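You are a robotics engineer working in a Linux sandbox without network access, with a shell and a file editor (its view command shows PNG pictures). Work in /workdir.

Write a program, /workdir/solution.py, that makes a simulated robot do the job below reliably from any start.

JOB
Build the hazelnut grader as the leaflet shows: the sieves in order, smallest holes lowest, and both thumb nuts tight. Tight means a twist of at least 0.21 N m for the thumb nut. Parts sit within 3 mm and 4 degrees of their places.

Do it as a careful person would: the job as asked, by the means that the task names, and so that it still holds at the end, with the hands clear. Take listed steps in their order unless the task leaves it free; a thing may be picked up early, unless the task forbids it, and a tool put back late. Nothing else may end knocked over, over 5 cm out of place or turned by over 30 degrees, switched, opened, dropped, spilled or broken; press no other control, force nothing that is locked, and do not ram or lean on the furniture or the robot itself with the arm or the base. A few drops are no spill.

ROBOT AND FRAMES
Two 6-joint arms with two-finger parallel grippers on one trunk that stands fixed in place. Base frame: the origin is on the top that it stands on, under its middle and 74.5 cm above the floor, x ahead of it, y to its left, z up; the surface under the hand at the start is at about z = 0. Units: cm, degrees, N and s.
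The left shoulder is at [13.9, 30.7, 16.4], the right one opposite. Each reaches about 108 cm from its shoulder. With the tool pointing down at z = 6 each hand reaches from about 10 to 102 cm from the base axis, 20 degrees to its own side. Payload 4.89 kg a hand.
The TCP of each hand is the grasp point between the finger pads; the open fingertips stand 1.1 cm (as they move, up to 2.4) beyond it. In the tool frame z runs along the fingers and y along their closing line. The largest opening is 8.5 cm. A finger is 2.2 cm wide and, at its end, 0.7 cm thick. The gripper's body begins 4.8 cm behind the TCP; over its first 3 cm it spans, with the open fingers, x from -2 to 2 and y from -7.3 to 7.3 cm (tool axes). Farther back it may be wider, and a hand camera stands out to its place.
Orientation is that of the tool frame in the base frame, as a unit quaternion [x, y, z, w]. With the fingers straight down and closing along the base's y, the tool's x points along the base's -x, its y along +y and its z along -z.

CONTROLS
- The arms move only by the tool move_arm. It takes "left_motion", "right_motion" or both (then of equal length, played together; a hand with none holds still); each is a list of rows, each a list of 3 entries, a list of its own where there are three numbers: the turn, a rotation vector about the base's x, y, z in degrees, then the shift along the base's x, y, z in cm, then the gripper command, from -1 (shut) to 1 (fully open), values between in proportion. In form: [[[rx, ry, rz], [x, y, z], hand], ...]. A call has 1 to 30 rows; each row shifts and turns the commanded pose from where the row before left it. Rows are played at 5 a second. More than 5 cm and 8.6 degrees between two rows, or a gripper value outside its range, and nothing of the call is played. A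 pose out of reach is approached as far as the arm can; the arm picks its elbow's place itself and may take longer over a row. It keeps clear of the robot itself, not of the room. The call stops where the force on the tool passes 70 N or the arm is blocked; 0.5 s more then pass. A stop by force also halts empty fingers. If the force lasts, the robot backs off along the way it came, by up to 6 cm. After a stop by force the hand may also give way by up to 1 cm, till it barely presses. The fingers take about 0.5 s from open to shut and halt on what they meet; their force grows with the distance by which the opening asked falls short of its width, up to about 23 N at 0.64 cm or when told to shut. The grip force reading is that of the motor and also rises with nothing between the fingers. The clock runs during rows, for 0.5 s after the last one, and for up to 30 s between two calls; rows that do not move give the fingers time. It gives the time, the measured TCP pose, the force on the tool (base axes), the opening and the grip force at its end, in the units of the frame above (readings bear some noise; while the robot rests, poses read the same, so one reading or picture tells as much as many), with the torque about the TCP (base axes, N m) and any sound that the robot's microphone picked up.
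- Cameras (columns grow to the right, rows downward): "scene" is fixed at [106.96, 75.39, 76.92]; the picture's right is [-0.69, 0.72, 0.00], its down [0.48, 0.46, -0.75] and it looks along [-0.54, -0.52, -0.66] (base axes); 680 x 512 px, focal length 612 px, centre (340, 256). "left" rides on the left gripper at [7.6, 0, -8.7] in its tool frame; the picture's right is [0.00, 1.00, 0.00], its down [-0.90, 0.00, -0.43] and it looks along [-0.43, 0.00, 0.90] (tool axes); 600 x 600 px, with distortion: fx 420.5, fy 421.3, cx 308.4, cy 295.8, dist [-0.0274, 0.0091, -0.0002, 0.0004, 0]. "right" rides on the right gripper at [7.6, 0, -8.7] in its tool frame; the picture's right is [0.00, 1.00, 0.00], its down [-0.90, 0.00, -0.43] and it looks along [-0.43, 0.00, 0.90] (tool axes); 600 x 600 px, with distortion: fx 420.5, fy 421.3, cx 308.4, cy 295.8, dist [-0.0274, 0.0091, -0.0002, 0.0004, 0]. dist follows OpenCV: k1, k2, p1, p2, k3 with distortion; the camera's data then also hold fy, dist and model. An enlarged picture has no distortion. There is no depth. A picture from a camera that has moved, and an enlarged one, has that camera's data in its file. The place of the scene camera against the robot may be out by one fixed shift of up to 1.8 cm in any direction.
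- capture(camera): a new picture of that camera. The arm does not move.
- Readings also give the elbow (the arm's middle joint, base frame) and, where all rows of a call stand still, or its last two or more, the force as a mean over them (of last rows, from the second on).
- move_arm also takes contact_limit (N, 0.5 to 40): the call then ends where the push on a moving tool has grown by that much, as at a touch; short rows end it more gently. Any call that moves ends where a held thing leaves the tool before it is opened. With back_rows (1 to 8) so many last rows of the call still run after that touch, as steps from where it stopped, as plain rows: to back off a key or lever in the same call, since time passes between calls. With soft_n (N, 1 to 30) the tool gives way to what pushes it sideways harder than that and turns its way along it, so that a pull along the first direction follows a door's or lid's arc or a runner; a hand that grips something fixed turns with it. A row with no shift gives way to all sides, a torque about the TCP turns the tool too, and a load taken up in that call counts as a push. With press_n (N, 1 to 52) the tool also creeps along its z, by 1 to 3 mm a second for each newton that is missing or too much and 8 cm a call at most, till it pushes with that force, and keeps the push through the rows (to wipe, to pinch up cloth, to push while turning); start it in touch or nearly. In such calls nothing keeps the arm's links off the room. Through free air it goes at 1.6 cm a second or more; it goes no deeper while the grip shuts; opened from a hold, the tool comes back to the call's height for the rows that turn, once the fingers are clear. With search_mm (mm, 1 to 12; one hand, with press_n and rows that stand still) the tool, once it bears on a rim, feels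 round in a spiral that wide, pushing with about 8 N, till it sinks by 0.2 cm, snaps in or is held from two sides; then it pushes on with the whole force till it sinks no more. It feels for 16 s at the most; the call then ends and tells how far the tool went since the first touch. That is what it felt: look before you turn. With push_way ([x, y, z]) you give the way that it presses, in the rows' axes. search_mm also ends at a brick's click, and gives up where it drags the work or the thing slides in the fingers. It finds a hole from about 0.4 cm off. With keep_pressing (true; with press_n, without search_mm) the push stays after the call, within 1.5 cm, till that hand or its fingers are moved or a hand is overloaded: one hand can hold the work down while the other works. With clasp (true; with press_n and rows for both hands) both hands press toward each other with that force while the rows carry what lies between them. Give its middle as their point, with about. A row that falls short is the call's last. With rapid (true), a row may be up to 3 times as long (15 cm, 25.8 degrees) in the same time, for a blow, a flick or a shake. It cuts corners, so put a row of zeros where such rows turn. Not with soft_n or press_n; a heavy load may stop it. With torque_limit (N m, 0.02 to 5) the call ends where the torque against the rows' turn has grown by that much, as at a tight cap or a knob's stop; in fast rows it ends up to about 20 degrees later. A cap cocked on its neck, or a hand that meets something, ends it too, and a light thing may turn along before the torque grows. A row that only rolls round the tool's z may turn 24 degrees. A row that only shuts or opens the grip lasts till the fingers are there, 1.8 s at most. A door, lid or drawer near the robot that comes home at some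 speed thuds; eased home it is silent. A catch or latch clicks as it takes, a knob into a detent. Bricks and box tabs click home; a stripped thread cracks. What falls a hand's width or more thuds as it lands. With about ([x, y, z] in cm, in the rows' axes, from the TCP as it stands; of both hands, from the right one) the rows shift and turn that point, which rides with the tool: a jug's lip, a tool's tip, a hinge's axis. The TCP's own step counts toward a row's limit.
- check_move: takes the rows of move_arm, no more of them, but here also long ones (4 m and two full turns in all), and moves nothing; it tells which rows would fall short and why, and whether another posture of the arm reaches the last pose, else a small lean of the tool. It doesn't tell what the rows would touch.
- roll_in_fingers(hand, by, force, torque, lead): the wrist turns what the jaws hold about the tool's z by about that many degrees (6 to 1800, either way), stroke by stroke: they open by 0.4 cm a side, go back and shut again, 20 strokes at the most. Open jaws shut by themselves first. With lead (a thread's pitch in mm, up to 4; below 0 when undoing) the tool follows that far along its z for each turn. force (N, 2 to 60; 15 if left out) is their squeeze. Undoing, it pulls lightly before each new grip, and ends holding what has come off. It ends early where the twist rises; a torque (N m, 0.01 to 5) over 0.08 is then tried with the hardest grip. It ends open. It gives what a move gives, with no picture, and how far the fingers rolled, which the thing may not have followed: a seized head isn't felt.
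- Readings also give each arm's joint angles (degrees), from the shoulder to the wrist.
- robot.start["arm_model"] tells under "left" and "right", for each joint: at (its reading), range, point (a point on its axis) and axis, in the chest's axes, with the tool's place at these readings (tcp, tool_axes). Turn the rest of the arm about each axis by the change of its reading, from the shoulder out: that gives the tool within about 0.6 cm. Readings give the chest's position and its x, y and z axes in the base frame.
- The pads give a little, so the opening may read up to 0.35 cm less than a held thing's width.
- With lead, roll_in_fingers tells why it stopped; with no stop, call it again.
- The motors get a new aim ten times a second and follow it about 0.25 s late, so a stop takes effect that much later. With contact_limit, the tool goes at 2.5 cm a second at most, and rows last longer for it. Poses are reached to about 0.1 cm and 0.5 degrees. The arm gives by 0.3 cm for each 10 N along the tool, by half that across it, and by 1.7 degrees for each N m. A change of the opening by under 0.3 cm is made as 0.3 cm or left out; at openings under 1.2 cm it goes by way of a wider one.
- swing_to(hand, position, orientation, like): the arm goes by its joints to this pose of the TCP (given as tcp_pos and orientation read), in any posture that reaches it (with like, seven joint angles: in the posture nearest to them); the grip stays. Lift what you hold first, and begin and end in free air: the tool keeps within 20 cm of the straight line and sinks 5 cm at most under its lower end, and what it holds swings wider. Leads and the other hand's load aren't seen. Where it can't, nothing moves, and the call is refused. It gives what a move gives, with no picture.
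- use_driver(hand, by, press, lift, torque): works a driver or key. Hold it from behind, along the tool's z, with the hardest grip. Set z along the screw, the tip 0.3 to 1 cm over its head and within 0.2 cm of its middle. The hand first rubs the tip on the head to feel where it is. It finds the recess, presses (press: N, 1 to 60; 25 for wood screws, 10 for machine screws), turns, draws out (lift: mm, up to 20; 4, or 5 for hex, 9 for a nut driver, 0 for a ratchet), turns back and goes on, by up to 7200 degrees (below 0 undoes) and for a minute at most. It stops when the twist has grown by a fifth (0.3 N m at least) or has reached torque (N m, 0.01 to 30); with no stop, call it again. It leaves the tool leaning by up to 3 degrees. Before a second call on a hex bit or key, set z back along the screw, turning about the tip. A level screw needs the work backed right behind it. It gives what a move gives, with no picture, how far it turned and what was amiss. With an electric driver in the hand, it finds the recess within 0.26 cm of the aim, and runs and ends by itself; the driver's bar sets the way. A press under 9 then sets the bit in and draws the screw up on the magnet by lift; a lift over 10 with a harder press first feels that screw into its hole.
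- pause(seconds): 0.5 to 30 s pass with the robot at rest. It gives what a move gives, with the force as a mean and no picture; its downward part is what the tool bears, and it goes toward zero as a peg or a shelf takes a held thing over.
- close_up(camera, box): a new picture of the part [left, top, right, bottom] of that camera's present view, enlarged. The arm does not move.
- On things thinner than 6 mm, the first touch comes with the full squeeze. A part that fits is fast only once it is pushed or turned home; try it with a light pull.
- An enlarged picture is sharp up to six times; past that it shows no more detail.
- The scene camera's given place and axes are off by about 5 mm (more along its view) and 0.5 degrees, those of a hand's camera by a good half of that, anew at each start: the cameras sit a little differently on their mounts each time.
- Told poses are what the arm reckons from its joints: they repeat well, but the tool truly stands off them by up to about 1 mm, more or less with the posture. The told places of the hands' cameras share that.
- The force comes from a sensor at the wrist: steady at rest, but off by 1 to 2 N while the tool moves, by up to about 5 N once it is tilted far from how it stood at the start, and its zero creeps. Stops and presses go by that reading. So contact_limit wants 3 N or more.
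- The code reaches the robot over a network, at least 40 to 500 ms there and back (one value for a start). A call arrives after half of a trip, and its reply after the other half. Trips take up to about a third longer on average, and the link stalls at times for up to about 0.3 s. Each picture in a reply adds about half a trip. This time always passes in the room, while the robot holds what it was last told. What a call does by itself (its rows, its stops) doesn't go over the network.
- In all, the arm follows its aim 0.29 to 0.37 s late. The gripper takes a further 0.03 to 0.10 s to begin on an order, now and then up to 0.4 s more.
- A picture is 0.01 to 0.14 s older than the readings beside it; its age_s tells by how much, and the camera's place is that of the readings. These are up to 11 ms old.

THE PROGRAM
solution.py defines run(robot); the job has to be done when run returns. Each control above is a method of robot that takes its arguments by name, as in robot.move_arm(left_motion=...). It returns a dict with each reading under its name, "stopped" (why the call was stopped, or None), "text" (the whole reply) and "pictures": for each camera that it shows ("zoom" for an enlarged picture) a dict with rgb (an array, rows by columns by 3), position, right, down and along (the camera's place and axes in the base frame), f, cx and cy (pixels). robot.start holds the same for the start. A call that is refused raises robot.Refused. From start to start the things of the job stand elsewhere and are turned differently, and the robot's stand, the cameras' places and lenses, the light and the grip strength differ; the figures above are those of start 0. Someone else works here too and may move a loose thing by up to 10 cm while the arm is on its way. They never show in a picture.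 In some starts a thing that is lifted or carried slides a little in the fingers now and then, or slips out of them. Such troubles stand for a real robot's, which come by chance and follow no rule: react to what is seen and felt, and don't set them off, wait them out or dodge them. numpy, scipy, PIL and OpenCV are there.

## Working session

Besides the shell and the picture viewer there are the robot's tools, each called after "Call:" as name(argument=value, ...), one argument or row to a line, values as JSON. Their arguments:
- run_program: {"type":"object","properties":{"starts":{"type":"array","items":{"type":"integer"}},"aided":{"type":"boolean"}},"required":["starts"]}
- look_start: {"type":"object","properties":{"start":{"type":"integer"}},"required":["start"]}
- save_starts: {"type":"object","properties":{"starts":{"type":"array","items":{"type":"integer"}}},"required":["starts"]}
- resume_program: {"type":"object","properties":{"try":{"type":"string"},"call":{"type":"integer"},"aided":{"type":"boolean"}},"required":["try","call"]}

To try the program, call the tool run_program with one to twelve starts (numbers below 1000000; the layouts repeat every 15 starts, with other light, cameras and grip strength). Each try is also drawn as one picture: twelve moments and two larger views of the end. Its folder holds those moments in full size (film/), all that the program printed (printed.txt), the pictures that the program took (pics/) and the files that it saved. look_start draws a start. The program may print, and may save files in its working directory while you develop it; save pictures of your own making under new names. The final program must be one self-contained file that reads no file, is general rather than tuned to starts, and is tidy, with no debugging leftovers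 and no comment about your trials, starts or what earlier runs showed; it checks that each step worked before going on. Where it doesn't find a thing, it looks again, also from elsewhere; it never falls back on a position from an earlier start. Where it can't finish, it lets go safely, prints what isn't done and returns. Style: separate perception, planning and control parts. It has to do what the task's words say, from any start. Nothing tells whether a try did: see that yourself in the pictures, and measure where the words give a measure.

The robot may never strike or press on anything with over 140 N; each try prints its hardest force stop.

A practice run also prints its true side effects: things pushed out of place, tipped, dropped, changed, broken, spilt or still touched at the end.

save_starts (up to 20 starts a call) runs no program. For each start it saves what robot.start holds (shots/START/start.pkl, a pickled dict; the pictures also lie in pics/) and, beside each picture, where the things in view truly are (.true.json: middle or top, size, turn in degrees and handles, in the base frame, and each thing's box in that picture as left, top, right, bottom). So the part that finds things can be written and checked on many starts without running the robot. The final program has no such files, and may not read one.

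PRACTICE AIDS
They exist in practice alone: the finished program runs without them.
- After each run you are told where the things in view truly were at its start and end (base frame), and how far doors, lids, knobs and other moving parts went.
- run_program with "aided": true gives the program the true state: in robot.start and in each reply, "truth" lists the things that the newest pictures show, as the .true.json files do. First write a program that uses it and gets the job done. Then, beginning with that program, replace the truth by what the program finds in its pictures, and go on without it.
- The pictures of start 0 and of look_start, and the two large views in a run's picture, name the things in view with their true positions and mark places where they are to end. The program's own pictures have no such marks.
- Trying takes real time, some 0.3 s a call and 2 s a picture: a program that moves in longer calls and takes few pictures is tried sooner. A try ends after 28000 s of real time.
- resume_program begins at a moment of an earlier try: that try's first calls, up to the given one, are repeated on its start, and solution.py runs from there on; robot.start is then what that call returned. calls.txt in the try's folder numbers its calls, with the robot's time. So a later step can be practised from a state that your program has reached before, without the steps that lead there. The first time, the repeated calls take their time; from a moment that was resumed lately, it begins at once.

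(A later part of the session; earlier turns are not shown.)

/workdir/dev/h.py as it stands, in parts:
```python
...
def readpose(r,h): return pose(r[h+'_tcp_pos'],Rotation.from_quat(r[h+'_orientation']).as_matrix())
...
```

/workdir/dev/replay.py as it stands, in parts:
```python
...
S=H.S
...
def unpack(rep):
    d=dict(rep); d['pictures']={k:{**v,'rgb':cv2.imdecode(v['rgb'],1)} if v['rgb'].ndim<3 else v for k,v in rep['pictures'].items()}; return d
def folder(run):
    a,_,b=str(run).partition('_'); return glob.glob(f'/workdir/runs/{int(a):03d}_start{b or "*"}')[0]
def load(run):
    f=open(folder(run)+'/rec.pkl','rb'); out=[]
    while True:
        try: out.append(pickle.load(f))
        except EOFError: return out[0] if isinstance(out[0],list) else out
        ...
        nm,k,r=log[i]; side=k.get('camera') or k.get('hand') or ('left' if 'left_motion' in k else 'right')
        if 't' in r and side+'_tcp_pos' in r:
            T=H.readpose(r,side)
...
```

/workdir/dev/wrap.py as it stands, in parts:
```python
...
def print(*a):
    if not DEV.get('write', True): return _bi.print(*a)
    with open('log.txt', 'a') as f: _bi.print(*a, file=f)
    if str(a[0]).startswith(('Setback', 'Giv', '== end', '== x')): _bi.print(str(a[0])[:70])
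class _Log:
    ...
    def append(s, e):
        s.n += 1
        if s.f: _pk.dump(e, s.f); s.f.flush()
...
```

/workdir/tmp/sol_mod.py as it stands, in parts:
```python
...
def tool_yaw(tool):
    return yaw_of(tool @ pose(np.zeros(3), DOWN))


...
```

```bash
cd /workdir; python dev/replay.py 14_22 72 130 | cut -c1-200; grep -n "" tmp/f22.txt | sed -n 30,100p | cut -c1-140
```

```text
72 move_ r 181.1 [34.04, -3.33, 6.73] yaw 79.4 tilt 0.2 w 0.29 F [-0.6, 0.6, -0.9] T [-0.09, -0.05, 0.02] 
73 close_up r [0, 169, 369, 538]
74 move_ r 189.1 [47.66, 20.24, 32.96] yaw 78.6 tilt 0.1 w 0.29 F [-0.5, 0.3, -0.7] T [-0.08, -0.04, 0.04] 
75 capture r 
76 move_ r 194.1 [41.95, 16.34, 10.08] yaw 78.0 tilt 0.5 w 0.29 F [-0.4, 0.3, -0.6] T [-0.06, -0.02, 0.05] 
77 close_up r [0, 169, 371, 539]
78 move_ r 198.2 [41.92, 16.35, 9.42] yaw 78.0 tilt 0.5 w 0.29 F [-0.3, -0.4, -0.4] T [0.06, 0.0, 0.03] 
79 move_ r 200.2 [41.98, 16.31, 8.89] yaw 78.0 tilt 0.5 w 0.29 F [-0.3, 0.0, -0.1] T [0.0, -0.01, 0.07] 
80 move_ r 203.1 [41.95, 16.27, 7.78] yaw 78.0 tilt 0.5 w 0.29 F [-1.2, 0.1, 0.8] T [0.02, -0.16, 0.03] stopped in row 10 (right hand): the force on the tool change
81 close_up r [0, 168, 371, 539]
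82 move_ r 206.9 [41.96, 16.27, 7.78] yaw 78.0 tilt 0.5 w 2.2 F [-1.2, 0.1, 0.3] T [-0.01, -0.16, 0.04] 
83 move_ r 209.5 [41.92, 16.25, 16.78] yaw 78.0 tilt 0.5 w 2.2 F [-0.7, -0.1, -0.9] T [0.0, -0.1, 0.02] 
84 close_up r [91, 147, 331, 386]
85 move_ r 215.5 [42.09, -29.94, 37.91] yaw -0.2 tilt 0.2 w 2.2 F [-0.6, 0.5, -0.3] T [-0.09, -0.08, 0.03] 
86 move_ l 217.5 [44.05, 45.95, 38.05] yaw -0.2 tilt 0.1 w 2.23 F [0.1, 0.3, -0.7] T [-0.02, 0.03, 0.02] 
87 move_ l 222.7 [55.66, 33.59, 13.68] yaw 90.0 tilt 0.0 w 2.23 F [0.1, -0.2, 0.7] T [0.03, 0.02, 0.05] 
88 close_up l [284, 139, 524, 379]
89 move_ l 225.9 [55.74, 33.52, 7.87] yaw 90.0 tilt 0.0 w 2.23 F [0.6, -0.5, 0.2] T [0.08, 0.09, 0.04] 
90 move_ l 227.9 [55.65, 33.51, 6.66] yaw 90.0 tilt 0.0 w 2.23 F [-0.1, -0.3, -0.1] T [0.05, -0.01, 0.04] 
91 close_up l [275, 161, 600, 486]
92 move_ l 231.2 [55.74, 33.54, 4.69] yaw 90.0 tilt 0.0 w 2.23 F [0.1, -0.4, -0.4] T [0.07, 0.02, 0.04] 
93 move_ l 233.0 [55.73, 33.54, 4.69] yaw 90.0 tilt 0.0 w 0.4 F [0.0, -0.2, -0.3] T [0.03, -0.01, 0.04] 
94 move_ l 235.4 [55.71, 33.55, 6.74] yaw 90.0 tilt 0.0 w 0.4 F [-0.2, -0.2, -1.1] T [0.04, -0.05, 0.01] 
95 close_up l [247, 174, 600, 527]
96 move_ l 242.3 [46.54, 20.4, 32.98] yaw 90.0 tilt 0.0 w 0.4 F [0.0, 0.2, -1.5] T [-0.01, -0.01, 0.03] 
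97 capture l 
98 move_ l 246.9 [51.37, 15.32, 12.18] yaw 90.0 tilt 0.0 w 0.4 F [-0.2, -0.1, -0.7] T [0.04, -0.05, 0.04] 
99 close_up l [247, 175, 600, 528]
100 move_ l 250.3 [51.46, 15.27, 11.53] yaw 90.0 tilt 0.0 w 0.4 F [0.1, 0.0, -0.5] T [0.01, -0.01, 0.04] 
101 move_ l 252.3 [51.46, 15.28, 10.99] yaw 90.0 tilt 0.0 w 0.4 F [0.1, 0.1, -0.4] T [-0.01, -0.02, 0.04] 
102 move_ l 255.3 [51.48, 15.27, 9.95] yaw 90.0 tilt 0.0 w 0.4 F [-0.3, -0.5, -0.1] T [0.08, -0.02, 0.05] stopped in row 11 (left hand): the force on the tool changed
103 close_up l [248, 175, 600, 527]
104 move_ l 258.6 [51.48, 15.27, 9.94] yaw 90.0 tilt 0.0 w 2.2 F [-0.2, -0.3, -0.4] T [0.05, -0.03, 0.05] 
105 move_ l 261.2 [51.4, 15.31, 18.94] yaw 90.0 tilt 0.0 w 2.2 F [-0.2, 0.2, -0.6] T [-0.02, -0.02, 0.01] 
106 close_up l [291, 143, 530, 382]
107 move_ l 267.4 [42.04, 55.9, 38.02] yaw 0.3 tilt 0.3 w 2.2 F [-0.2, -0.8, -0.6] T [0.12, -0.03, 0.02] 
108 move_ r 272.2 [55.86, -25.44, 13.7] yaw 79.1 tilt 0.4 w 2.2 F [0.0, -0.1, 0.0] T [0.0, 0.01, 0.03] 
109 close_up r [85, 139, 329, 382]
110 move_ r 275.4 [55.94, -25.48, 7.94] yaw 79.6 tilt 0.3 w 2.2 F [-0.6, -0.2, 0.3] T [0.01, -0.06, 0.05] 
111 move_ r 277.5 [55.89, -25.56, 6.7] yaw 79.6 tilt 0.3 w 2.2 F [-0.6, 0.2, 0.1] T [-0.03, -0.08, 0.04] 
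112 close_up r [1, 162, 330, 491]
113 move_ r 280.8 [55.9, -25.49, 4.74] yaw 79.6 tilt 0.3 w 2.2 F [-0.3, 0.2, 0.6] T [-0.04, -0.03, 0.04] 
114 move_ r 282.9 [55.9, -25.49, 4.75] yaw 79.6 tilt 0.3 w 0.23 F [0.0, -0.2, 0.7] T [0.0, 0.0, 0.05] 
115 move_ r 285.2 [55.88, -25.51, 6.77] yaw 79.6 tilt 0.3 w 0.23 F [0.0, 0.5, -1.0] T [-0.09, 0.03, 0.03] 
116 close_up r [0, 168, 369, 537]
117 move_ r 294.1 [47.59, 20.28, 32.9] yaw 77.9 tilt 0.2 w 0.23 F [-0.6, 0.2, -0.7] T [-0.02, -0.03, 0.03] 
118 move_ r 295.3 [47.59, 20.28, 32.9] yaw 77.9 tilt 0.2 w 0.23 F [-0.5, 0.3, -0.6] T [-0.05, -0.02, 0.03] 
119 capture r 
120 move_ r 300.0 [42.16, 16.39, 14.52] yaw 77.4 tilt 0.1 w 0.23 F [-0.7, 0.5, -0.1] T [-0.08, -0.07, 0.03] 
121 close_up r [0, 168, 371, 540]
122 move_ r 304.0 [42.16, 16.3, 13.83] yaw 77.4 tilt 0.1 w 0.23 F [0.0, 0.3, -0.3] T [-0.04, 0.06, 0.04] 
123 move_ r 306.0 [42.16, 16.29, 13.25] yaw 77.4 tilt 0.1 w 0.23 F [-0.6, 0.1, -0.4] T [-0.03, -0.05, 0.04] 
124 move_ r 308.9 [42.16, 16.33, 12.21] yaw 77.4 tilt 0.1 w 0.23 F [0.0, 0.1, 0.6] T [0.0, 0.01, 0.03] stopped in row 10 (right hand): the force on the tool change
125 close_up r [0, 168, 371, 539]
126 move_ r 312.4 [42.15, 16.33, 12.21] yaw 77.4 tilt 0.1 w 2.2 F [-0.5, -0.2, 0.0] T [0.01, -0.06, 0.03] 
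127 move_ r 315.0 [42.17, 16.34, 21.24] yaw 77.4 tilt 0.1 w 2.2 F [-0.1, 0.0, -0.8] T [-0.02, -0.02, 0.02] 
128 close_up r [94, 143, 334, 384]
129 move_ r 320.8 [41.9, -29.91, 37.93] yaw 0.0 tilt 0.2 w 2.2 F [-0.6, 0.3, 0.0] T [-0.06, -0.08, 0.03] 
130 move_ l 325.6 [33.27, 47.88, 13.7] yaw 80.2 tilt 0.2 w 2.2 F [-0.2, 0.8, -0.2] T [-0.11, -0.02, 0.04] 
30:42 identify sieve [ 60.64 -26.33   3.71] y29.4 t0.0 s0.95 v1.00  d [ 0.04 -0.03 -0.09] 2.7s
31:45 fit_leve catch pan [60.85 -4.41  3.72] y0.0 t0.0 s0.78 v0.91  d [ 0.07 -0.06 -0.1 ] 0.2s
32:48 fit_leve catch pan [60.88 -4.41  3.69] y0.0 t0.0 s0.74 v0.78  d [ 0.02  0.   -0.04] 0.1s
33:52 fit_held catch pan [-0.11 -4.74  1.17] y0.0 t0.6 s0.79 v0.52  d [-0.11  0.06  0.1 ] 0.2s
34:54 fit_leve stand [46.56 15.36  0.05] y89.1 t0.0 s0.90 v0.79  d [-0.29 -0.03  0.05] 0.2s
35:56 fit_held catch pan [-0.1  -4.73  1.17] y73.0 t0.2 s0.77 v0.52  d [ 0.01  0.01 -0.01] 0.3s
36:60 fit_held catch pan [-0.1  -4.73  1.16] y73.0 t0.2 s0.74 v0.52  d [ 0.  0. -0.] 0.2s
37:   down [-0.06 -0.02  0.04] 0.1 True
38:63 fit_aske catch pan [46.62 15.36  4.54] y89.1 t0.2 s0.66 v0.91  d [0.06 0.   0.04] 0.6s
39:   placed [0.06 0.   0.04] 0.2 0.66
40:== 1
41:66 fit_leve sieve [38.86 -4.15  3.71] y29.7 t0.0 s0.94 v0.94  d [ 0.04  0.01 -0.07] 0.2s
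42:69 fit_leve sieve [38.83 -4.17  3.71] y29.7 t0.0 s0.81 v0.75  d [-0.03 -0.02  0.  ] 0.1s
43:73 fit_held sieve [-0.08 -4.73  1.1 ] y30.4 t0.1 s0.87 v0.50  d [-0.04  0.07  0.03] 1.3s
44:75 fit_leve stand [46.55 15.39  0.03] y89.1 t0.0 s0.80 v0.68  d [-0.01  0.02  0.03] 0.2s
45:75 fit_leve catch pan [46.64 15.41  4.45] y89.1 t0.0 s0.88 v1.00  d [ 0.09  0.02 -0.05] 0.1s
46:77 fit_held sieve [-0.08 -4.73  1.11] y29.1 t0.2 s0.83 v0.50  d [0.   0.   0.01] 1.3s
47:81 fit_held sieve [-0.08 -4.73  1.09] y28.9 t0.2 s0.79 v0.49  d [-0.   -0.   -0.02] 1.4s
48:   down [ 0.01 -0.04  0.02] 0.2 True
49:84 fit_aske sieve [46.7  15.37  6.75] y89.1 t0.2 s0.94 v0.94  d [ 0.15 -0.01  0.05] 0.6s
50:   placed [ 0.15 -0.01  0.05] 0.2 0.94
51:== 2
52:88 fit_leve sieve [50.9  33.54  3.7 ] y-30.0 t0.0 s0.95 v0.93  d [-0.04 -0.07  0.02] 0.2s
53:91 fit_leve sieve [50.9  33.53  3.72] y-30.0 t0.0 s0.77 v0.74  d [-0.   -0.01  0.02] 0.1s
54:95 fit_held sieve [-0.03  4.84  1.  ] y-31.1 t0.1 s0.84 v0.45  d [-0.03  0.04  0.01] 1.3s
55:97 fit_leve stand [46.49 15.32  0.04] y89.0 t0.0 s0.81 v0.54  d [-0.06 -0.07  0.04] 0.2s
56:97 fit_leve sieve [46.62 15.33  6.73] y89.0 t0.0 s0.98 v1.00  d [0.13 0.01 0.03] 0.1s
57:99 fit_held sieve [-0.03  4.85  1.04] y-30.6 t0.2 s0.73 v0.46  d [-0.    0.01  0.04] 1.3s
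58:103 fit_held sieve [-0.03  4.86  1.  ] y-30.4 t0.1 s0.77 v0.46  d [ 0.    0.01 -0.04] 1.1s
59:   down [ 0.06 -0.03  0.05] 0.0 True
60:106 fit_aske sieve [46.74 15.3   8.93] y89.0 t0.1 s0.94 v0.93  d [ 0.25 -0.02  0.03] 0.5s
61:   placed [ 0.25 -0.02  0.03] 0.1 0.94
62:== 3
63:109 fit_leve sieve [ 60.62 -26.39   3.72] y29.4 t0.0 s0.93 v0.94  d [-0.02 -0.06  0.01] 0.2s
64:112 fit_leve sieve [ 60.6  -26.41   3.73] y29.4 t0.0 s0.82 v0.75  d [-0.02 -0.02  0.  ] 0.1s
65:116 fit_held sieve [-0.06 -4.71  1.08] y31.1 t0.2 s0.87 v0.49  d [-0.09  0.09  0.05] 1.3s
66:119 fit_leve stand [46.58 15.37  0.03] y89.1 t0.0 s0.86 v0.68  d [0.09 0.05 0.03] 0.2s
67:119 fit_leve sieve [46.83 15.38  8.95] y89.1 t0.0 s0.98 v1.00  d [0.25 0.01 0.05] 0.1s
68:121 fit_held sieve [-0.06 -4.71  1.11] y28.9 t0.3 s0.77 v0.49  d [-0.   -0.    0.03] 1.3s
69:125 fit_held sieve [-0.06 -4.72  1.11] y28.9 t0.3 s0.85 v0.49  d [-0.   -0.01  0.01] 1.2s
70:   down [ 0.02 -0.02  0.  ] 0.2 True
71:128 fit_aske sieve [46.9  15.36 11.16] y89.0 t0.1 s0.96 v0.94  d [ 0.32 -0.02  0.06] 0.6s
72:   placed [ 0.32 -0.02  0.06] 0.1 0.96
73:== 4
74:131 fit_leve sieve [37.91 47.06  3.71] y30.0 t0.0 s0.93 v0.93  d [-0.02 -0.01 -0.03] 0.2s
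75:134 fit_leve sieve [37.92 47.04  3.7 ] y30.0 t0.0 s0.85 v0.75  d [ 0.01 -0.02 -0.01] 0.1s
76:138 fit_held sieve [-0.08 -4.73  0.99] y31.6 t0.1 s0.78 v0.49  d [-0.09  0.07  0.  ] 1.2s
77:140 fit_leve stand [46.48 15.33  0.01] y89.0 t0.0 s0.84 v0.65  d [-0.1  -0.04  0.01] 0.2s
78:140 fit_leve sieve [46.8  15.34 11.12] y89.0 t0.0 s0.97 v1.00  d [0.32 0.01 0.02] 0.1s
79:142 fit_held sieve [-0.08 -4.73  1.  ] y28.8 t0.0 s0.74 v0.49  d [-0.    0.    0.01] 1.3s
80:146 fit_held sieve [-0.08 -4.73  1.  ] y28.8 t0.0 s0.77 v0.49  d [0. 0. 0.] 1.3s
81:   down [ 0.05 -0.02  0.04] 0.0 True
82:149 fit_aske sieve [46.85 15.3  13.34] y89.0 t0.1 s0.94 v0.93  d [ 0.37 -0.03  0.04] 0.6s
83:   placed [ 0.37 -0.03  0.04] 0.1 0.94
84:== 5
85:152 fit_leve sieve [ 38.6  -26.18   3.71] y29.4 t0.0 s0.91 v0.94  d [-0.03 -0.04 -0.02] 0.2s
86:155 fit_leve sieve [ 38.61 -26.17   3.71] y29.4 t0.0 s0.81 v0.71  d [0.01 0.01 0.  ] 0.1s
87:159 fit_held sieve [-0.04  4.86  1.02] y28.8 t0.2 s0.80 v0.45  d [-0.04  0.06 -0.  ] 1.2s
88:162 fit_leve stand [46.56 15.38  0.02] y89.0 t0.0 s0.87 v0.51  d [0.09 0.05 0.02] 0.2s
89:162 fit_leve sieve [46.94 15.37 13.34] y89.0 t0.0 s0.96 v1.00  d [ 0.38 -0.01  0.04] 0.1s
90:164 fit_held sieve [-0.04  4.87  1.05] y28.9 t0.1 s0.72 v0.46  d [-0.    0.    0.04] 1.4s
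91:168 fit_held sieve [-0.03  4.87  1.01] y28.4 t0.2 s0.75 v0.46  d [ 0.01  0.01 -0.04] 1.3s
92:   down [0.02 0.01 0.04] 0.0 True
93:171 fit_aske sieve [47.01 15.43 15.55] y89.0 t0.1 s0.90 v0.93  d [0.45 0.05 0.05] 0.6s
94:   placed [0.45 0.05 0.05] 0.1 0.9
95:== 6
96:174 fit_leve sieve [ 49.72 -15.29   3.73] y29.4 t0.0 s0.93 v0.94  d [ 0.01 -0.05 -0.03] 0.2s
97:177 fit_leve sieve [ 49.72 -15.28   3.71] y29.4 t0.0 s0.80 v0.75  d [-0.01  0.01 -0.02] 0.1s
98:181 fit_held sieve [-0.06 -4.72  1.05] y30.6 t0.2 s0.77 v0.50  d [-0.06  0.08  0.05] 1.2s
99:183 fit_leve stand [46.58 15.36  0.02] y89.0 t0.0 s0.81 v0.49  d [ 0.02 -0.02  0.02] 0.2s
100:183 fit_leve sieve [47.05 15.46 15.54] y89.0 t0.0 s1.00 v1.00  d [0.47 0.1  0.04] 0.1s
```

```bash
cd /workdir; cat > tmp/a1.py <<'E'
import sys; sys.path.insert(0,'/workdir/dev')
from replay import *
log=load('14_22')
print(log[0][2]['truth'][0].keys())
for i in range(72,130):
    nm,k,r=log[i]
    if 'truth' in r:
        L=[(t['name'][:14],t['centre'],t['tilt']) for t in r['truth'] if abs(t['centre'][1]-15.4)<1.5 and abs(t['centre'][0]-46.5)<1.5]
        L.sort(key=lambda e:-e[1][2])
        print(i,nm[:5],L[:3], [t['centre'] for t in r['truth'] if 'stand' in t['name']])
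E
python tmp/a1.py | cut -c1-220
```

```text
dict_keys(['name', 'centre', 'size', 'yaw', 'tilt', 'foot_top_z'])
72 move_ [('sieve stand', [46.5, 15.3, 13.0], 0), ('catch pan', [46.6, 15.3, 3.1], 0)] [[46.5, 15.3, 13.0]]
73 close [('sieve stand', [46.5, 15.3, 13.0], 0), ('catch pan', [46.6, 15.3, 3.1], 0)] [[46.5, 15.3, 13.0]]
74 move_ [('sieve stand', [46.5, 15.3, 13.0], 0), ('catch pan', [46.6, 15.3, 3.1], 0)] [[46.5, 15.3, 13.0]]
75 captu [('sieve stand', [46.5, 15.3, 13.0], 0), ('catch pan', [46.6, 15.3, 3.1], 0)] [[46.5, 15.3, 13.0]]
76 move_ [('sieve stand', [46.5, 15.3, 13.0], 0), ('sieve', [46.6, 15.3, 7.6], 0), ('catch pan', [46.6, 15.3, 3.1], 0)] [[46.5, 15.3, 13.0]]
77 close [('sieve stand', [46.5, 15.3, 13.0], 0), ('sieve', [46.6, 15.3, 7.6], 0), ('catch pan', [46.6, 15.3, 3.1], 0)] [[46.5, 15.3, 13.0]]
78 move_ [('sieve stand', [46.5, 15.3, 13.0], 0), ('sieve', [46.6, 15.3, 6.9], 0), ('catch pan', [46.6, 15.3, 3.1], 0)] [[46.5, 15.3, 13.0]]
79 move_ [('sieve stand', [46.5, 15.3, 13.0], 0), ('sieve', [46.7, 15.3, 6.4], 0), ('catch pan', [46.6, 15.3, 3.1], 0)] [[46.5, 15.3, 13.0]]
80 move_ [('sieve stand', [46.5, 15.3, 13.0], 0), ('sieve', [46.6, 15.3, 5.3], 0), ('catch pan', [46.6, 15.3, 3.1], 0)] [[46.5, 15.3, 13.0]]
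81 close [('sieve stand', [46.5, 15.3, 13.0], 0), ('sieve', [46.6, 15.3, 5.3], 0), ('catch pan', [46.6, 15.3, 3.1], 0)] [[46.5, 15.3, 13.0]]
82 move_ [('sieve stand', [46.5, 15.3, 13.0], 0), ('sieve', [46.6, 15.3, 5.3], 0), ('catch pan', [46.6, 15.3, 3.1], 0)] [[46.5, 15.3, 13.0]]
83 move_ [('sieve stand', [46.5, 15.3, 13.0], 0), ('sieve', [46.6, 15.3, 5.3], 0), ('catch pan', [46.6, 15.3, 3.1], 0)] [[46.5, 15.3, 13.0]]
84 close [('sieve stand', [46.5, 15.3, 13.0], 0), ('sieve', [46.6, 15.3, 5.3], 0), ('catch pan', [46.6, 15.3, 3.1], 0)] [[46.5, 15.3, 13.0]]
85 move_ [('sieve stand', [46.5, 15.3, 13.0], 0), ('sieve', [46.6, 15.3, 5.3], 0), ('catch pan', [46.6, 15.3, 3.1], 0)] [[46.5, 15.3, 13.0]]
86 move_ [('sieve stand', [46.5, 15.3, 13.0], 0), ('sieve', [46.6, 15.3, 5.3], 0), ('catch pan', [46.6, 15.3, 3.1], 0)] [[46.5, 15.3, 13.0]]
87 move_ [('sieve stand', [46.5, 15.3, 13.0], 0), ('sieve', [46.6, 15.3, 5.3], 0), ('catch pan', [46.6, 15.3, 3.1], 0)] [[46.5, 15.3, 13.0]]
88 close [('sieve stand', [46.5, 15.3, 13.0], 0), ('sieve', [46.6, 15.3, 5.3], 0), ('catch pan', [46.6, 15.3, 3.1], 0)] [[46.5, 15.3, 13.0]]
89 move_ [('sieve stand', [46.5, 15.3, 13.0], 0), ('sieve', [46.6, 15.3, 5.3], 0), ('catch pan', [46.6, 15.3, 3.1], 0)] [[46.5, 15.3, 13.0]]
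90 move_ [('sieve stand', [46.5, 15.3, 13.0], 0), ('sieve', [46.6, 15.3, 5.3], 0), ('catch pan', [46.6, 15.3, 3.1], 0)] [[46.5, 15.3, 13.0]]
91 close [('sieve stand', [46.5, 15.3, 13.0], 0), ('sieve', [46.6, 15.3, 5.3], 0), ('catch pan', [46.6, 15.3, 3.1], 0)] [[46.5, 15.3, 13.0]]
92 move_ [('sieve stand', [46.5, 15.3, 13.0], 0), ('sieve', [46.6, 15.3, 5.3], 0), ('catch pan', [46.6, 15.3, 3.1], 0)] [[46.5, 15.3, 13.0]]
93 move_ [('sieve stand', [46.5, 15.3, 13.0], 0), ('sieve', [46.6, 15.3, 5.3], 0), ('catch pan', [46.6, 15.3, 3.1], 0)] [[46.5, 15.3, 13.0]]
94 move_ [('sieve stand', [46.5, 15.3, 13.0], 0), ('sieve', [46.6, 15.3, 5.3], 0), ('catch pan', [46.6, 15.3, 3.1], 0)] [[46.5, 15.3, 13.0]]
95 close [('sieve stand', [46.5, 15.3, 13.0], 0), ('sieve', [46.6, 15.3, 5.3], 0), ('catch pan', [46.6, 15.3, 3.1], 0)] [[46.5, 15.3, 13.0]]
96 move_ [('sieve stand', [46.5, 15.3, 13.0], 0), ('sieve', [46.6, 15.3, 5.3], 0), ('catch pan', [46.6, 15.3, 3.1], 0)] [[46.5, 15.3, 13.0]]
97 captu [('sieve stand', [46.5, 15.3, 13.0], 0), ('sieve', [46.6, 15.3, 5.3], 0), ('catch pan', [46.6, 15.3, 3.1], 0)] [[46.5, 15.3, 13.0]]
98 move_ [('sieve stand', [46.5, 15.3, 13.0], 0), ('sieve', [46.6, 15.3, 9.7], 0), ('sieve', [46.6, 15.3, 5.3], 0)] [[46.5, 15.3, 13.0]]
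99 close [('sieve stand', [46.5, 15.3, 13.0], 0), ('sieve', [46.6, 15.3, 9.7], 0), ('sieve', [46.6, 15.3, 5.3], 0)] [[46.5, 15.3, 13.0]]
100 move_ [('sieve stand', [46.5, 15.3, 13.0], 0), ('sieve', [46.7, 15.3, 9.1], 0), ('sieve', [46.6, 15.3, 5.3], 0)] [[46.5, 15.3, 13.0]]
101 move_ [('sieve stand', [46.5, 15.3, 13.0], 0), ('sieve', [46.7, 15.3, 8.5], 0), ('sieve', [46.6, 15.3, 5.3], 0)] [[46.5, 15.3, 13.0]]
102 move_ [('sieve stand', [46.5, 15.3, 13.0], 0), ('sieve', [46.7, 15.3, 7.5], 0), ('sieve', [46.7, 15.3, 5.3], 0)] [[46.5, 15.3, 13.0]]
103 close [('sieve stand', [46.5, 15.3, 13.0], 0), ('sieve', [46.7, 15.3, 7.5], 0), ('sieve', [46.7, 15.3, 5.3], 0)] [[46.5, 15.3, 13.0]]
104 move_ [('sieve stand', [46.5, 15.3, 13.0], 0), ('sieve', [46.7, 15.3, 7.5], 0), ('sieve', [46.7, 15.3, 5.3], 0)] [[46.5, 15.3, 13.0]]
105 move_ [('sieve stand', [46.5, 15.3, 13.0], 0), ('sieve', [46.7, 15.3, 7.5], 0), ('sieve', [46.7, 15.3, 5.3], 0)] [[46.5, 15.3, 13.0]]
106 close [('sieve stand', [46.5, 15.3, 13.0], 0), ('sieve', [46.7, 15.3, 7.5], 0), ('sieve', [46.7, 15.3, 5.3], 0)] [[46.5, 15.3, 13.0]]
107 move_ [('sieve stand', [46.5, 15.3, 13.0], 0), ('sieve', [46.7, 15.3, 7.5], 0), ('sieve', [46.7, 15.3, 5.3], 0)] [[46.5, 15.3, 13.0]]
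108 move_ [('sieve stand', [46.5, 15.3, 13.0], 0), ('sieve', [46.7, 15.3, 7.5], 0), ('sieve', [46.7, 15.3, 5.3], 0)] [[46.5, 15.3, 13.0]]
109 close [('sieve stand', [46.5, 15.3, 13.0], 0), ('sieve', [46.7, 15.3, 7.5], 0), ('sieve', [46.7, 15.3, 5.3], 0)] [[46.5, 15.3, 13.0]]
110 move_ [('sieve stand', [46.5, 15.3, 13.0], 0), ('sieve', [46.7, 15.3, 7.5], 0), ('sieve', [46.7, 15.3, 5.3], 0)] [[46.5, 15.3, 13.0]]
111 move_ [('sieve stand', [46.5, 15.3, 13.0], 0), ('sieve', [46.7, 15.3, 7.5], 0), ('sieve', [46.7, 15.3, 5.3], 0)] [[46.5, 15.3, 13.0]]
112 close [('sieve stand', [46.5, 15.3, 13.0], 0), ('sieve', [46.7, 15.3, 7.5], 0), ('sieve', [46.7, 15.3, 5.3], 0)] [[46.5, 15.3, 13.0]]
113 move_ [('sieve stand', [46.5, 15.3, 13.0], 0), ('sieve', [46.7, 15.3, 7.5], 0), ('sieve', [46.7, 15.3, 5.3], 0)] [[46.5, 15.3, 13.0]]
114 move_ [('sieve stand', [46.5, 15.3, 13.0], 0), ('sieve', [46.7, 15.3, 7.5], 0), ('sieve', [46.7, 15.3, 5.3], 0)] [[46.5, 15.3, 13.0]]
115 move_ [('sieve stand', [46.5, 15.3, 13.0], 0), ('sieve', [46.7, 15.3, 7.5], 0), ('sieve', [46.7, 15.3, 5.3], 0)] [[46.5, 15.3, 13.0]]
116 close [('sieve stand', [46.5, 15.3, 13.0], 0), ('sieve', [46.7, 15.3, 7.5], 0), ('sieve', [46.7, 15.3, 5.3], 0)] [[46.5, 15.3, 13.0]]
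117 move_ [('sieve stand', [46.5, 15.3, 13.0], 0), ('sieve', [46.7, 15.3, 7.5], 0), ('sieve', [46.7, 15.3, 5.3], 0)] [[46.5, 15.3, 13.0]]
118 move_ [('sieve stand', [46.5, 15.3, 13.0], 0), ('sieve', [46.7, 15.3, 7.5], 0), ('sieve', [46.7, 15.3, 5.3], 0)] [[46.5, 15.3, 13.0]]
119 captu [('sieve stand', [46.5, 15.3, 13.0], 0), ('sieve', [46.7, 15.3, 7.5], 0), ('sieve', [46.7, 15.3, 5.3], 0)] [[46.5, 15.3, 13.0]]
120 move_ [('sieve stand', [46.5, 15.3, 13.0], 0), ('sieve', [46.8, 15.3, 12.0], 0), ('sieve', [46.7, 15.3, 7.5], 0)] [[46.5, 15.3, 13.0]]
121 close [('sieve stand', [46.5, 15.3, 13.0], 0), ('sieve', [46.8, 15.3, 12.0], 0), ('sieve', [46.7, 15.3, 7.5], 0)] [[46.5, 15.3, 13.0]]
122 move_ [('sieve stand', [46.5, 15.3, 13.0], 0), ('sieve', [46.8, 15.2, 11.3], 0), ('sieve', [46.7, 15.3, 7.5], 0)] [[46.5, 15.3, 13.0]]
123 move_ [('sieve stand', [46.5, 15.3, 13.0], 0), ('sieve', [46.8, 15.2, 10.7], 0), ('sieve', [46.7, 15.3, 7.5], 0)] [[46.5, 15.3, 13.0]]
124 move_ [('sieve stand', [46.5, 15.3, 13.0], 0), ('sieve', [46.8, 15.3, 9.7], 0), ('sieve', [46.7, 15.3, 7.5], 0)] [[46.5, 15.3, 13.0]]
125 close [('sieve stand', [46.5, 15.3, 13.0], 0), ('sieve', [46.8, 15.3, 9.7], 0), ('sieve', [46.7, 15.3, 7.5], 0)] [[46.5, 15.3, 13.0]]
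126 move_ [('sieve stand', [46.5, 15.3, 13.0], 0), ('sieve', [46.8, 15.3, 9.7], 0), ('sieve', [46.7, 15.3, 7.5], 0)] [[46.5, 15.3, 13.0]]
127 move_ [('sieve stand', [46.5, 15.3, 13.0], 0), ('sieve', [46.8, 15.3, 9.7], 0), ('sieve', [46.7, 15.3, 7.5], 0)] [[46.5, 15.3, 13.0]]
128 close [('sieve stand', [46.5, 15.3, 13.0], 0), ('sieve', [46.8, 15.3, 9.7], 0), ('sieve', [46.7, 15.3, 7.5], 0)] [[46.5, 15.3, 13.0]]
129 move_ [('sieve stand', [46.5, 15.3, 13.0], 0), ('sieve', [46.8, 15.3, 9.7], 0), ('sieve', [46.7, 15.3, 7.5], 0)] [[46.5, 15.3, 13.0]]
```

```bash
cd /workdir/dev; for s in 15 17 18 19 20 21 23 24 25; do echo $s; done | xargs -P 2 -I{} sh -c 'timeout 560 python fits.py 14_{} > ../tmp/f{}.txt 2>&1' ; cd ..; for s in 15 17 18 19 20 21 22 23 24 25; do echo "== $s"; grep calibration tmp/f$s.txt; grep -E "fit_held (sieve|catch)" tmp/f$s.txt | sed -E 's/.*(sieve|catch pan) \[ *([-0-9.]+) +([-0-9.]+) .*/\3/' | tr '\n' ' ' ; echo; done
```

```text
Still running in the background as job /tmp/bash_jobs.1000/20aa512af677 (pid 4636).
```

```bash
cat /tmp/bash_jobs.1000/20aa512af677/stdout; cd /workdir; for s in 15 17 18 19 20 21 23 24 25; do echo "== $s"; grep -E "down|placed" runs/014_start$s/log.txt | head -18 | awk '{$1=substr($1,1,1); print}' | sed -E 's/\[ */[/; s/ +/ /g; s/ (True|False)//' | cut -d']' -f1 | cut -d' ' -f1-3 | tr '\n' ';'; echo; done
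```

```text
== 15
calibration [0.126 0.191 0.334] [0.038 0.226 0.074] 0.65
calibration [ 0.4   -0.101  0.028] [-0.033 -0.146 -0.03 ] 1.04
4.78 
== 17
calibration [ 0.224  0.041 -0.62 ] [ 0.158  0.013 -0.105] 1.32
calibration [ 0.042  0.087 -0.496] [0.191 0.311 0.175] 0.58
-4.73 -4.73 -4.72 -4.73 -4.73 -4.72 4.86 4.86 4.87 -4.73 -4.72 -4.72 -4.71 -4.71 -4.71 4.86 4.86 4.86 -4.73 -4.73 -4.73 4.86 4.87 4.88 
== 18
calibration [-0.011  0.054  0.36 ] [-0.301  0.167  0.039] 0.7
calibration [-0.226 -0.31   0.589] [ 0.092 -0.091  0.27 ] 0.66
-4.75 -4.75 -4.75 -4.75 -4.74 -4.74 4.83 4.83 4.83 -4.74 -4.74 -4.74 -4.76 -4.76 -4.76 4.84 4.85 4.85 4.84 4.85 4.85 4.83 4.83 4.84 
== 19
calibration [ 0.067  0.136 -0.124] [ 0.15   0.021 -0.046] 0.4
calibration [-0.061 -0.236 -0.006] [ 0.44   0.063 -0.067] 0.27
4.74 4.73 4.73 4.73 4.72 4.73 -4.85 -4.84 -4.85 -4.85 -4.85 -4.86 4.75 4.74 4.74 4.73 4.73 4.73 -4.86 -4.86 -4.86 -4.85 -4.84 -4.85 
== 20
calibration [ 0.01   0.294 -0.31 ] [-0.237  0.018 -0.07 ] 0.73
calibration [0.178 0.096 0.346] [-0.255  0.152  0.185] 0.62
-4.77 -4.78 -4.77 -4.77 -4.77 4.82 4.81 4.82 -4.78 -4.78 -4.78 4.82 4.82 4.82 4.82 4.81 4.81 -4.78 -4.78 -4.78 -4.78 -4.77 -4.78 -4.78 -4.78 -4.78 -4.78 -4.78 -4.78 
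== 21
calibration [ 0.087 -0.143 -0.22 ] [ 0.028  0.077 -0.115] 0.67
calibration [ 0.139 -0.008 -0.057] [ 0.184 -0.011  0.243] 0.34
4.77 4.78 4.78 -4.82 -4.83 -4.83 -4.83 -4.83 -4.83 4.77 4.77 4.77 4.77 4.76 4.76 -4.82 -4.82 -4.82 -4.81 -4.82 -4.82 -4.83 -4.83 -4.84 
== 22
calibration [-0.072 -0.043 -0.684] [-0.028  0.097 -0.466] 0.51
calibration [-0.093 -0.193 -0.38 ] [ 0.042 -0.059 -0.141] 0.36
-4.74 -4.73 -4.73 -4.73 -4.73 -4.73 4.84 4.85 4.86 -4.71 -4.71 -4.72 -4.73 -4.73 -4.73 4.86 4.87 4.87 -4.72 -4.73 -4.73 -4.74 -4.74 -4.75 -4.74 -4.74 -4.74 
== 23
calibration [ 0.022  0.053 -0.308] [ 0.189 -0.242 -0.278] 0.6
calibration [0.067 0.139 0.688] [-0.108 -0.079 -0.102] 0.64
-4.73 -4.72 -4.72 -4.73 -4.72 -4.72 4.79 4.8 4.8 -4.73 -4.72 -4.72 -4.78 -4.78 -4.79 4.86 4.86 4.86 -4.73 -4.73 -4.73 4.8 4.8 4.81 
== 24
calibration [-0.026  0.012  0.094] [ 0.411  0.108 -0.186] 0.59
calibration [-0.071  0.055 -0.186] [-0.21   0.08  -0.167] 0.38
4.85 4.89 4.9 4.89 4.89 4.9 4.88 4.87 4.87 -4.7 -4.7 -4.7 4.88 4.89 4.89 4.89 4.89 4.9 -4.71 -4.7 -4.7 -4.71 -4.71 -4.72 
== 25
calibration [ 0.118 -0.25  -0.076] [-0.068 -0.071  0.42 ] 0.95
calibration [ 0.134 -0.163  0.276] [-0.035  0.136  0.011] 0.81
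4.75 4.69 4.69 4.69 4.68 4.68 4.68 4.7 4.69 4.68 4.68 4.68 4.69 4.68 4.75 4.74 4.68 4.68 4.68 4.68 -4.89 -4.89 -4.89 -4.89 4.69 4.67 4.68 4.7 4.7 4.7 -4.91 -4.91 -4.91 -4.9 -4.91 -4.91 -4.89 -4.89 -4.9 
== 15
p [-0.58 -0.;p [-0.61 0.05;s step, self.take(arm,;
== 17
d [0. -0.07;p [0.02 0.02;d [0.04 0.03;p [0.07 0.12;d [0.01 -0.01;p [0.12 0.14;d [0.03 0.02;p [0.11 0.24;d [0.06 -0.;p [0.23 0.27;d [-0.04 -0.02;p [0.16 0.35;d [-0.04 -0.03;p [0.1 0.36;d [0.03 0.03;p [0.21 0.32;d [0.02 -0.06;p [0.21 0.27;
== 18
d [0. 0.01;p [0.09 -0.;d [-0.02 -0.03;p [0.02 -0.05;d [0.08 0.05;p [0.12 -0.;d [0.04 0.03;p [0.16 -0.01;d [-0.03 0.01;p [0.07 -0.02;d [0.02 -0.03;p [0.07 -0.04;d [-0.03 0.02;p [0.06 -0.01;d [0.04 0.02;p [0.09 -0.07;d [0.03 -0.02;p [0.03 -0.05;
== 19
d [-0.03 -0.;p [0.05 -0.03;d [-0.06 -0.06;p [-0.06 -0.18;d [-0.03 -0.;p [0.03 -0.18;d [0.01 -0.02;p [-0.04 -0.2;d [0.04 0.02;p [0.09 -0.17;d [-0.06 0.;p [0.01 -0.21;d [0.01 0.03;p [-0.03 -0.2;d [0.06 -0.02;p [0.07 -0.14;d [-0.01 0.03;p [0.08 -0.09;
== 20
d [0.06 -0.06;d [0.05 -0.04;p [0.03 0.07;d [-0.02 0.04;p [-0.14 -0.;d [0. 0.02;p [-0.21 -0.02;d [0.05 -0.01;p [-0.27 -0.09;d [-0.01 0.05;p [-0.38 -0.05;d [0.02 0.05;p [-0.42 -0.05;d [0.04 -0.01;p [-0.47 -0.04;p [-0.53 0.01;d [0.03 -0.05;p [-0.5 0.09;
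== 21
d [-0.03 -0.01;p [0.03 0.03;d [-0.01 -0.01;p [-0.02 -0.1;d [0.02 -0.;p [0.08 0.;d [-0.06 0.02;p [-0.02 0.09;d [0.03 0.02;p [0.04 0.1;d [0.05 -0.;p [0.11 0.06;d [0.01 0.06;p [0.16 0.14;d [0.01 0.01;p [0.15 0.18;d [-0.04 0.02;p [0.14 0.15;
== 23
d [-0.01 0.03;p [0.09 0.01;d [0.02 -0.01;p [0.1 -0.05;d [0.07 0.03;p [0.15 -0.02;d [0.06 0.05;p [0.24 0.06;p [-0.27 0.03;d [-0.01 -0.01;p [0.21 -0.02;d [0.02 -0.01;p [0.29 -0.03;d [0.05 0.01;p [0.38 -0.02;d [-0.01 -0.04;p [0.37 -0.11;d [-0. -0.01;
== 24
d [0.01 -0.04;p [-0.05 0.04;d [0. 0.02;p [0.14 0.11;p [-0.19 0.02;d [-0.01 0.;p [0.03 0.14;d [-0.04 -0.01;p [0.12 0.15;d [0.04 -0.01;p [0.06 0.14;d [-0.01 0.02;p [0.16 0.18;d [-0.01 -0.;p [0.24 0.2;d [-0.01 0.04;p [0.11 0.21;d [0. -0.05;
== 25
d [-0.05 -0.02;d [-0.07 -0.01;d [-0.09 0.04;p [-0.68 0.01;d [-0.12 0.02;d [-0.06 0.01;d [-0.07 0.03;p [-0.68 0.;d [-0.11 0.03;p [0.06 -0.01;d [0.01 0.08;p [0.13 0.01;p [-0.28 -0.23;d [0.04 -0.02;p [0.24 -0.02;d [0.01 0.;p [0.31 -0.04;d [-0.05 0.;
```

```bash
cd /workdir; cat > tmp/a1.py <<'E'
import sys; sys.path.insert(0,'/workdir/dev')
from replay import *
B={17:.07,18:.045,19:-.06,20:.02,21:-.03,22:.065,23:.04,24:.09,25:-.10}
for s in B:
    f=open(folder(f'14_{s}')+'/rec.pkl','rb'); log=[pickle.load(f) for _ in range(80)]
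    p=log[0][2]['pictures']
    print(s,B[s],[ (k,round(v['f'],1),round(v['fy'],1),round(v['cx'],1),round(v['cy'],1),np.round(v['dist'],4).tolist()) for k,v in p.items()][:2])
    if s==22:
        for nm,k,r in log[40:80]:
            if nm=='close_up':
                z=r['pictures']['zoom']; print(k['box'],{a:(np.round(b,4).tolist() if not isinstance(b,str) else b) for a,b in z.items() if a!='rgb'})
                side=k['camera']; 
                T=next(H.readpose(r2,side) for _,_,r2 in log[log.index((nm,k,r))::-1] if side+'_tcp_pos' in r2) if 0 else None
E
python tmp/a1.py | cut -c1-330
```

```text
17 0.07 [('right', 420.5, 421.3, 308.4, 295.8, [-0.0274, 0.0091, -0.0002, 0.0004, 0.0]), ('left', 420.5, 421.3, 308.4, 295.8, [-0.0274, 0.0091, -0.0002, 0.0004, 0.0])]
18 0.045 [('right', 420.5, 421.3, 308.4, 295.8, [-0.0274, 0.0091, -0.0002, 0.0004, 0.0]), ('left', 420.5, 421.3, 308.4, 295.8, [-0.0274, 0.0091, -0.0002, 0.0004, 0.0])]
19 -0.06 [('right', 420.5, 421.3, 308.4, 295.8, [-0.0274, 0.0091, -0.0002, 0.0004, 0.0]), ('left', 420.5, 421.3, 308.4, 295.8, [-0.0274, 0.0091, -0.0002, 0.0004, 0.0])]
20 0.02 [('right', 420.5, 421.3, 308.4, 295.8, [-0.0274, 0.0091, -0.0002, 0.0004, 0.0]), ('left', 420.5, 421.3, 308.4, 295.8, [-0.0274, 0.0091, -0.0002, 0.0004, 0.0])]
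21 -0.03 [('right', 420.5, 421.3, 308.4, 295.8, [-0.0274, 0.0091, -0.0002, 0.0004, 0.0]), ('left', 420.5, 421.3, 308.4, 295.8, [-0.0274, 0.0091, -0.0002, 0.0004, 0.0])]
22 0.065 [('right', 420.5, 421.3, 308.4, 295.8, [-0.0274, 0.0091, -0.0002, 0.0004, 0.0]), ('left', 420.5, 421.3, 308.4, 295.8, [-0.0274, 0.0091, -0.0002, 0.0004, 0.0])]
[356, 47, 508, 199] {'position': [36.35, -15.93, 46.68], 'right': [0.0035, 1.0, -0.0019], 'down': [0.8995, -0.0023, 0.4369], 'along': [0.437, -0.0033, -0.8995], 'f': 1631.9, 'cx': -184.6, 'cy': 975.4, 'age_s': 0.102}
[347, 259, 467, 379] {'position': [36.35, -15.93, 46.68], 'right': [0.0035, 1.0, -0.0019], 'down': [0.8995, -0.0023, 0.4369], 'along': [0.437, -0.0033, -0.8995], 'f': 2090.7, 'cx': -192.1, 'cy': 184.2, 'age_s': 0.093}
[164, 257, 284, 377] {'position': [36.35, -15.93, 46.68], 'right': [0.0035, 1.0, -0.0019], 'down': [0.8995, -0.0023, 0.4369], 'along': [0.437, -0.0033, -0.8995], 'f': 2092.2, 'cx': 721.5, 'cy': 194.2, 'age_s': 0.113}
[89, 138, 332, 382] {'position': [52.45, -0.9, 22.56], 'right': [-0.175, 0.9845, 0.0015], 'down': [0.8883, 0.1572, 0.4316], 'along': [0.4246, 0.0768, -0.9021], 'f': 1026.4, 'cx': 541.6, 'cy': 388.1, 'age_s': 0.12}
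[0, 160, 330, 490] {'position': [52.55, -0.91, 15.48], 'right': [-0.1754, 0.9845, 0.0014], 'down': [0.8883, 0.1577, 0.4313], 'along': [0.4244, 0.0769, -0.9022], 'f': 752.2, 'cx': 561.1, 'cy': 246.5, 'age_s': 0.108}
[0, 167, 370, 537] {'position': [52.61, -0.98, 15.52], 'right': [-0.1753, 0.9845, 0.0034], 'down': [0.8884, 0.1567, 0.4314], 'along': [0.4241, 0.0786, -0.9021], 'f': 670.5, 'cx': 501.0, 'cy': 208.4, 'age_s': 0.094}
[0, 168, 371, 539] {'position': [40.84, 8.41, 16.77], 'right': [-0.9927, 0.1203, -0.0089], 'down': [0.1049, 0.8981, 0.4272], 'along': [0.0593, 0.4232, -0.9042], 'f': 668.7, 'cx': 499.6, 'cy': 206.1, 'age_s': 0.104}
[0, 168, 372, 539] {'position': [40.84, 8.37, 14.44], 'right': [-0.9927, 0.1206, -0.0094], 'down': [0.105, 0.8978, 0.4277], 'along': [0.0601, 0.4236, -0.9039], 'f': 666.9, 'cx': 498.2, 'cy': 206.3, 'age_s': 0.114}
[91, 146, 330, 385] {'position': [40.87, 8.39, 23.43], 'right': [-0.9928, 0.1201, -0.0096], 'down': [0.1045, 0.898, 0.4274], 'along': [0.0599, 0.4233, -0.904], 'f': 1045.7, 'cx': 546.0, 'cy': 376.0, 'age_s': 0.105}
[89, 137, 332, 380] {'position': [32.94, -10.8, 22.56], 'right': [-0.9849, 0.1728, 0.0032], 'down': [0.1571, 0.8877, 0.4327], 'along': [0.0719, 0.4267, -0.9015], 'f': 1028.1, 'cx': 542.0, 'cy': 392.0, 'age_s': 0.105}
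[1, 159, 332, 490] {'position': [32.85, -10.77, 15.42], 'right': [-0.9834, 0.1814, 0.0031], 'down': [0.1648, 0.8863, 0.4327], 'along': [0.0757, 0.4261, -0.9015], 'f': 750.2, 'cx': 557.7, 'cy': 247.6, 'age_s': 0.111}
[0, 169, 369, 538] {'position': [32.68, -10.75, 15.51], 'right': [-0.9835, 0.1809, -0.0035], 'down': [0.1621, 0.8888, 0.4288], 'along': [0.0806, 0.4212, -0.9034], 'f': 672.3, 'cx': 502.3, 'cy': 205.6, 'age_s': 0.117}
[0, 169, 371, 539] {'position': [40.37, 8.99, 18.87], 'right': [-0.9783, 0.207, -0.0046], 'down': [0.1853, 0.8851, 0.4268], 'along': [0.0924, 0.4167, -0.9043], 'f': 668.7, 'cx': 499.6, 'cy': 205.3, 'age_s': 0.109}
23 0.04 [('right', 420.5, 421.3, 308.4, 295.8, [-0.0274, 0.0091, -0.0002, 0.0004, 0.0]), ('left', 420.5, 421.3, 308.4, 295.8, [-0.0274, 0.0091, -0.0002, 0.0004, 0.0])]
24 0.09 [('right', 420.5, 421.3, 308.4, 295.8, [-0.0274, 0.0091, -0.0002, 0.0004, 0.0]), ('left', 420.5, 421.3, 308.4, 295.8, [-0.0274, 0.0091, -0.0002, 0.0004, 0.0])]
25 -0.1 [('right', 420.5, 421.3, 308.4, 295.8, [-0.0274, 0.0091, -0.0002, 0.0004, 0.0]), ('left', 420.5, 421.3, 308.4, 295.8, [-0.0274, 0.0091, -0.0002, 0.0004, 0.0])]
```

```bash
cd /workdir; cat > tmp/a1.py <<'E'
import sys,re; sys.path.insert(0,'/workdir/dev')
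from replay import *
for s in (17,18,19,20,21,22,23,24,25):
    log=load(f'14_{s}'); out=[]
    for l in open(f'/workdir/tmp/f{s}.txt'):
        m=re.match(r'(\d+) fit_held (sieve|catch pan) \[ *(\S+) +(\S+) ',l)
        if m:
            i=int(m[1]); side=log[i][1]['camera']; T=next(H.readpose(r,side) for _,_,r in log[i::-1] if side+'_tcp_pos' in r)
            y=float(m[4]); out.append(f"{side[0]}{S.tool_yaw(T):.0f}:{'+' if y>0 else '-'}{y-np.sign(y)*4.8:+.2f}")
    print(s,' '.join(o for k,o in enumerate(out) if k%3<2))
E
python tmp/a1.py | cut -c1-330
```

```text
17 r10:-+0.07 r84:-+0.07 r80:-+0.07 r78:-+0.07 l90:++0.06 l90:++0.06 r80:-+0.07 r79:-+0.08 l80:-+0.09 l79:-+0.09 r90:++0.06 r90:++0.06 r90:-+0.07 r88:-+0.07 l50:++0.06 l49:++0.07
18 r10:-+0.05 r83:-+0.05 r81:-+0.05 r76:-+0.06 l90:++0.03 l88:++0.03 r82:-+0.06 r77:-+0.06 l80:-+0.04 l77:-+0.04 r91:++0.04 r88:++0.05 r92:++0.04 r88:++0.05 l50:++0.03 l48:++0.03
19 r-10:+-0.06 r-85:+-0.07 r90:+-0.07 r90:+-0.08 l-90:--0.05 l-90:--0.04 r79:--0.05 r80:--0.05 l-80:+-0.05 l-79:+-0.06 r89:+-0.07 r89:+-0.07 r89:--0.06 r91:--0.06 l-50:--0.05 l-50:--0.04
20 r10:-+0.03 r85:-+0.02 r85:-+0.03 r85:-+0.03 r-82:++0.01 r-81:++0.02 l-89:-+0.02 l-89:-+0.02 r-82:++0.02 r-81:++0.02 l-81:++0.01 l-80:++0.01 r-90:-+0.02 r-90:-+0.02 r-90:-+0.03 r-90:-+0.02 l90:-+0.02 l90:-+0.02 l89:-+0.02 l89:-+0.02
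21 r-10:+-0.03 r-85:+-0.02 r83:--0.02 r81:--0.03 l-89:--0.03 l-90:--0.03 r-76:+-0.03 r-78:+-0.03 l-79:+-0.03 l-79:+-0.04 r-86:--0.02 r-90:--0.02 r-86:--0.01 r-90:--0.02 l-50:--0.03 l-51:--0.03
22 r10:-+0.06 r83:-+0.07 r79:-+0.07 r78:-+0.07 l90:++0.04 l90:++0.05 r80:-+0.09 r77:-+0.09 l80:-+0.07 l77:-+0.07 r89:++0.06 r89:++0.07 r89:-+0.08 r88:-+0.07 l89:-+0.06 l88:-+0.06 l89:-+0.06 l88:-+0.06
23 r10:-+0.07 r83:-+0.08 r77:-+0.07 r77:-+0.08 l90:+-0.01 l88:++0.00 r77:-+0.07 r77:-+0.08 l79:-+0.02 l77:-+0.02 r87:++0.06 r89:++0.06 r87:-+0.07 r87:-+0.07 l50:++0.00 l48:++0.00
24 r-10:++0.05 r-85:++0.09 r89:++0.09 r91:++0.09 l-80:++0.08 l-82:++0.07 r79:-+0.10 r78:-+0.10 l-80:++0.08 l-82:++0.09 r89:++0.09 r91:++0.09 r89:-+0.09 r88:-+0.10 l-50:-+0.09 l-50:-+0.09
25 r-10:+-0.05 r-82:+-0.11 r-82:+-0.11 r-82:+-0.12 r-82:+-0.12 r-10:+-0.10 r-82:+-0.12 r-82:+-0.12 r-82:+-0.11 r-82:+-0.12 r-82:+-0.06 r-82:+-0.12 r-77:+-0.12 r-77:+-0.12 l-88:--0.09 l-88:--0.09 r-86:+-0.11 r-76:+-0.13 l-80:+-0.10 l-77:+-0.10 r-96:--0.11 r-88:--0.11 r84:--0.10 r93:--0.11 l-50:--0.09 l-47:--0.09
```

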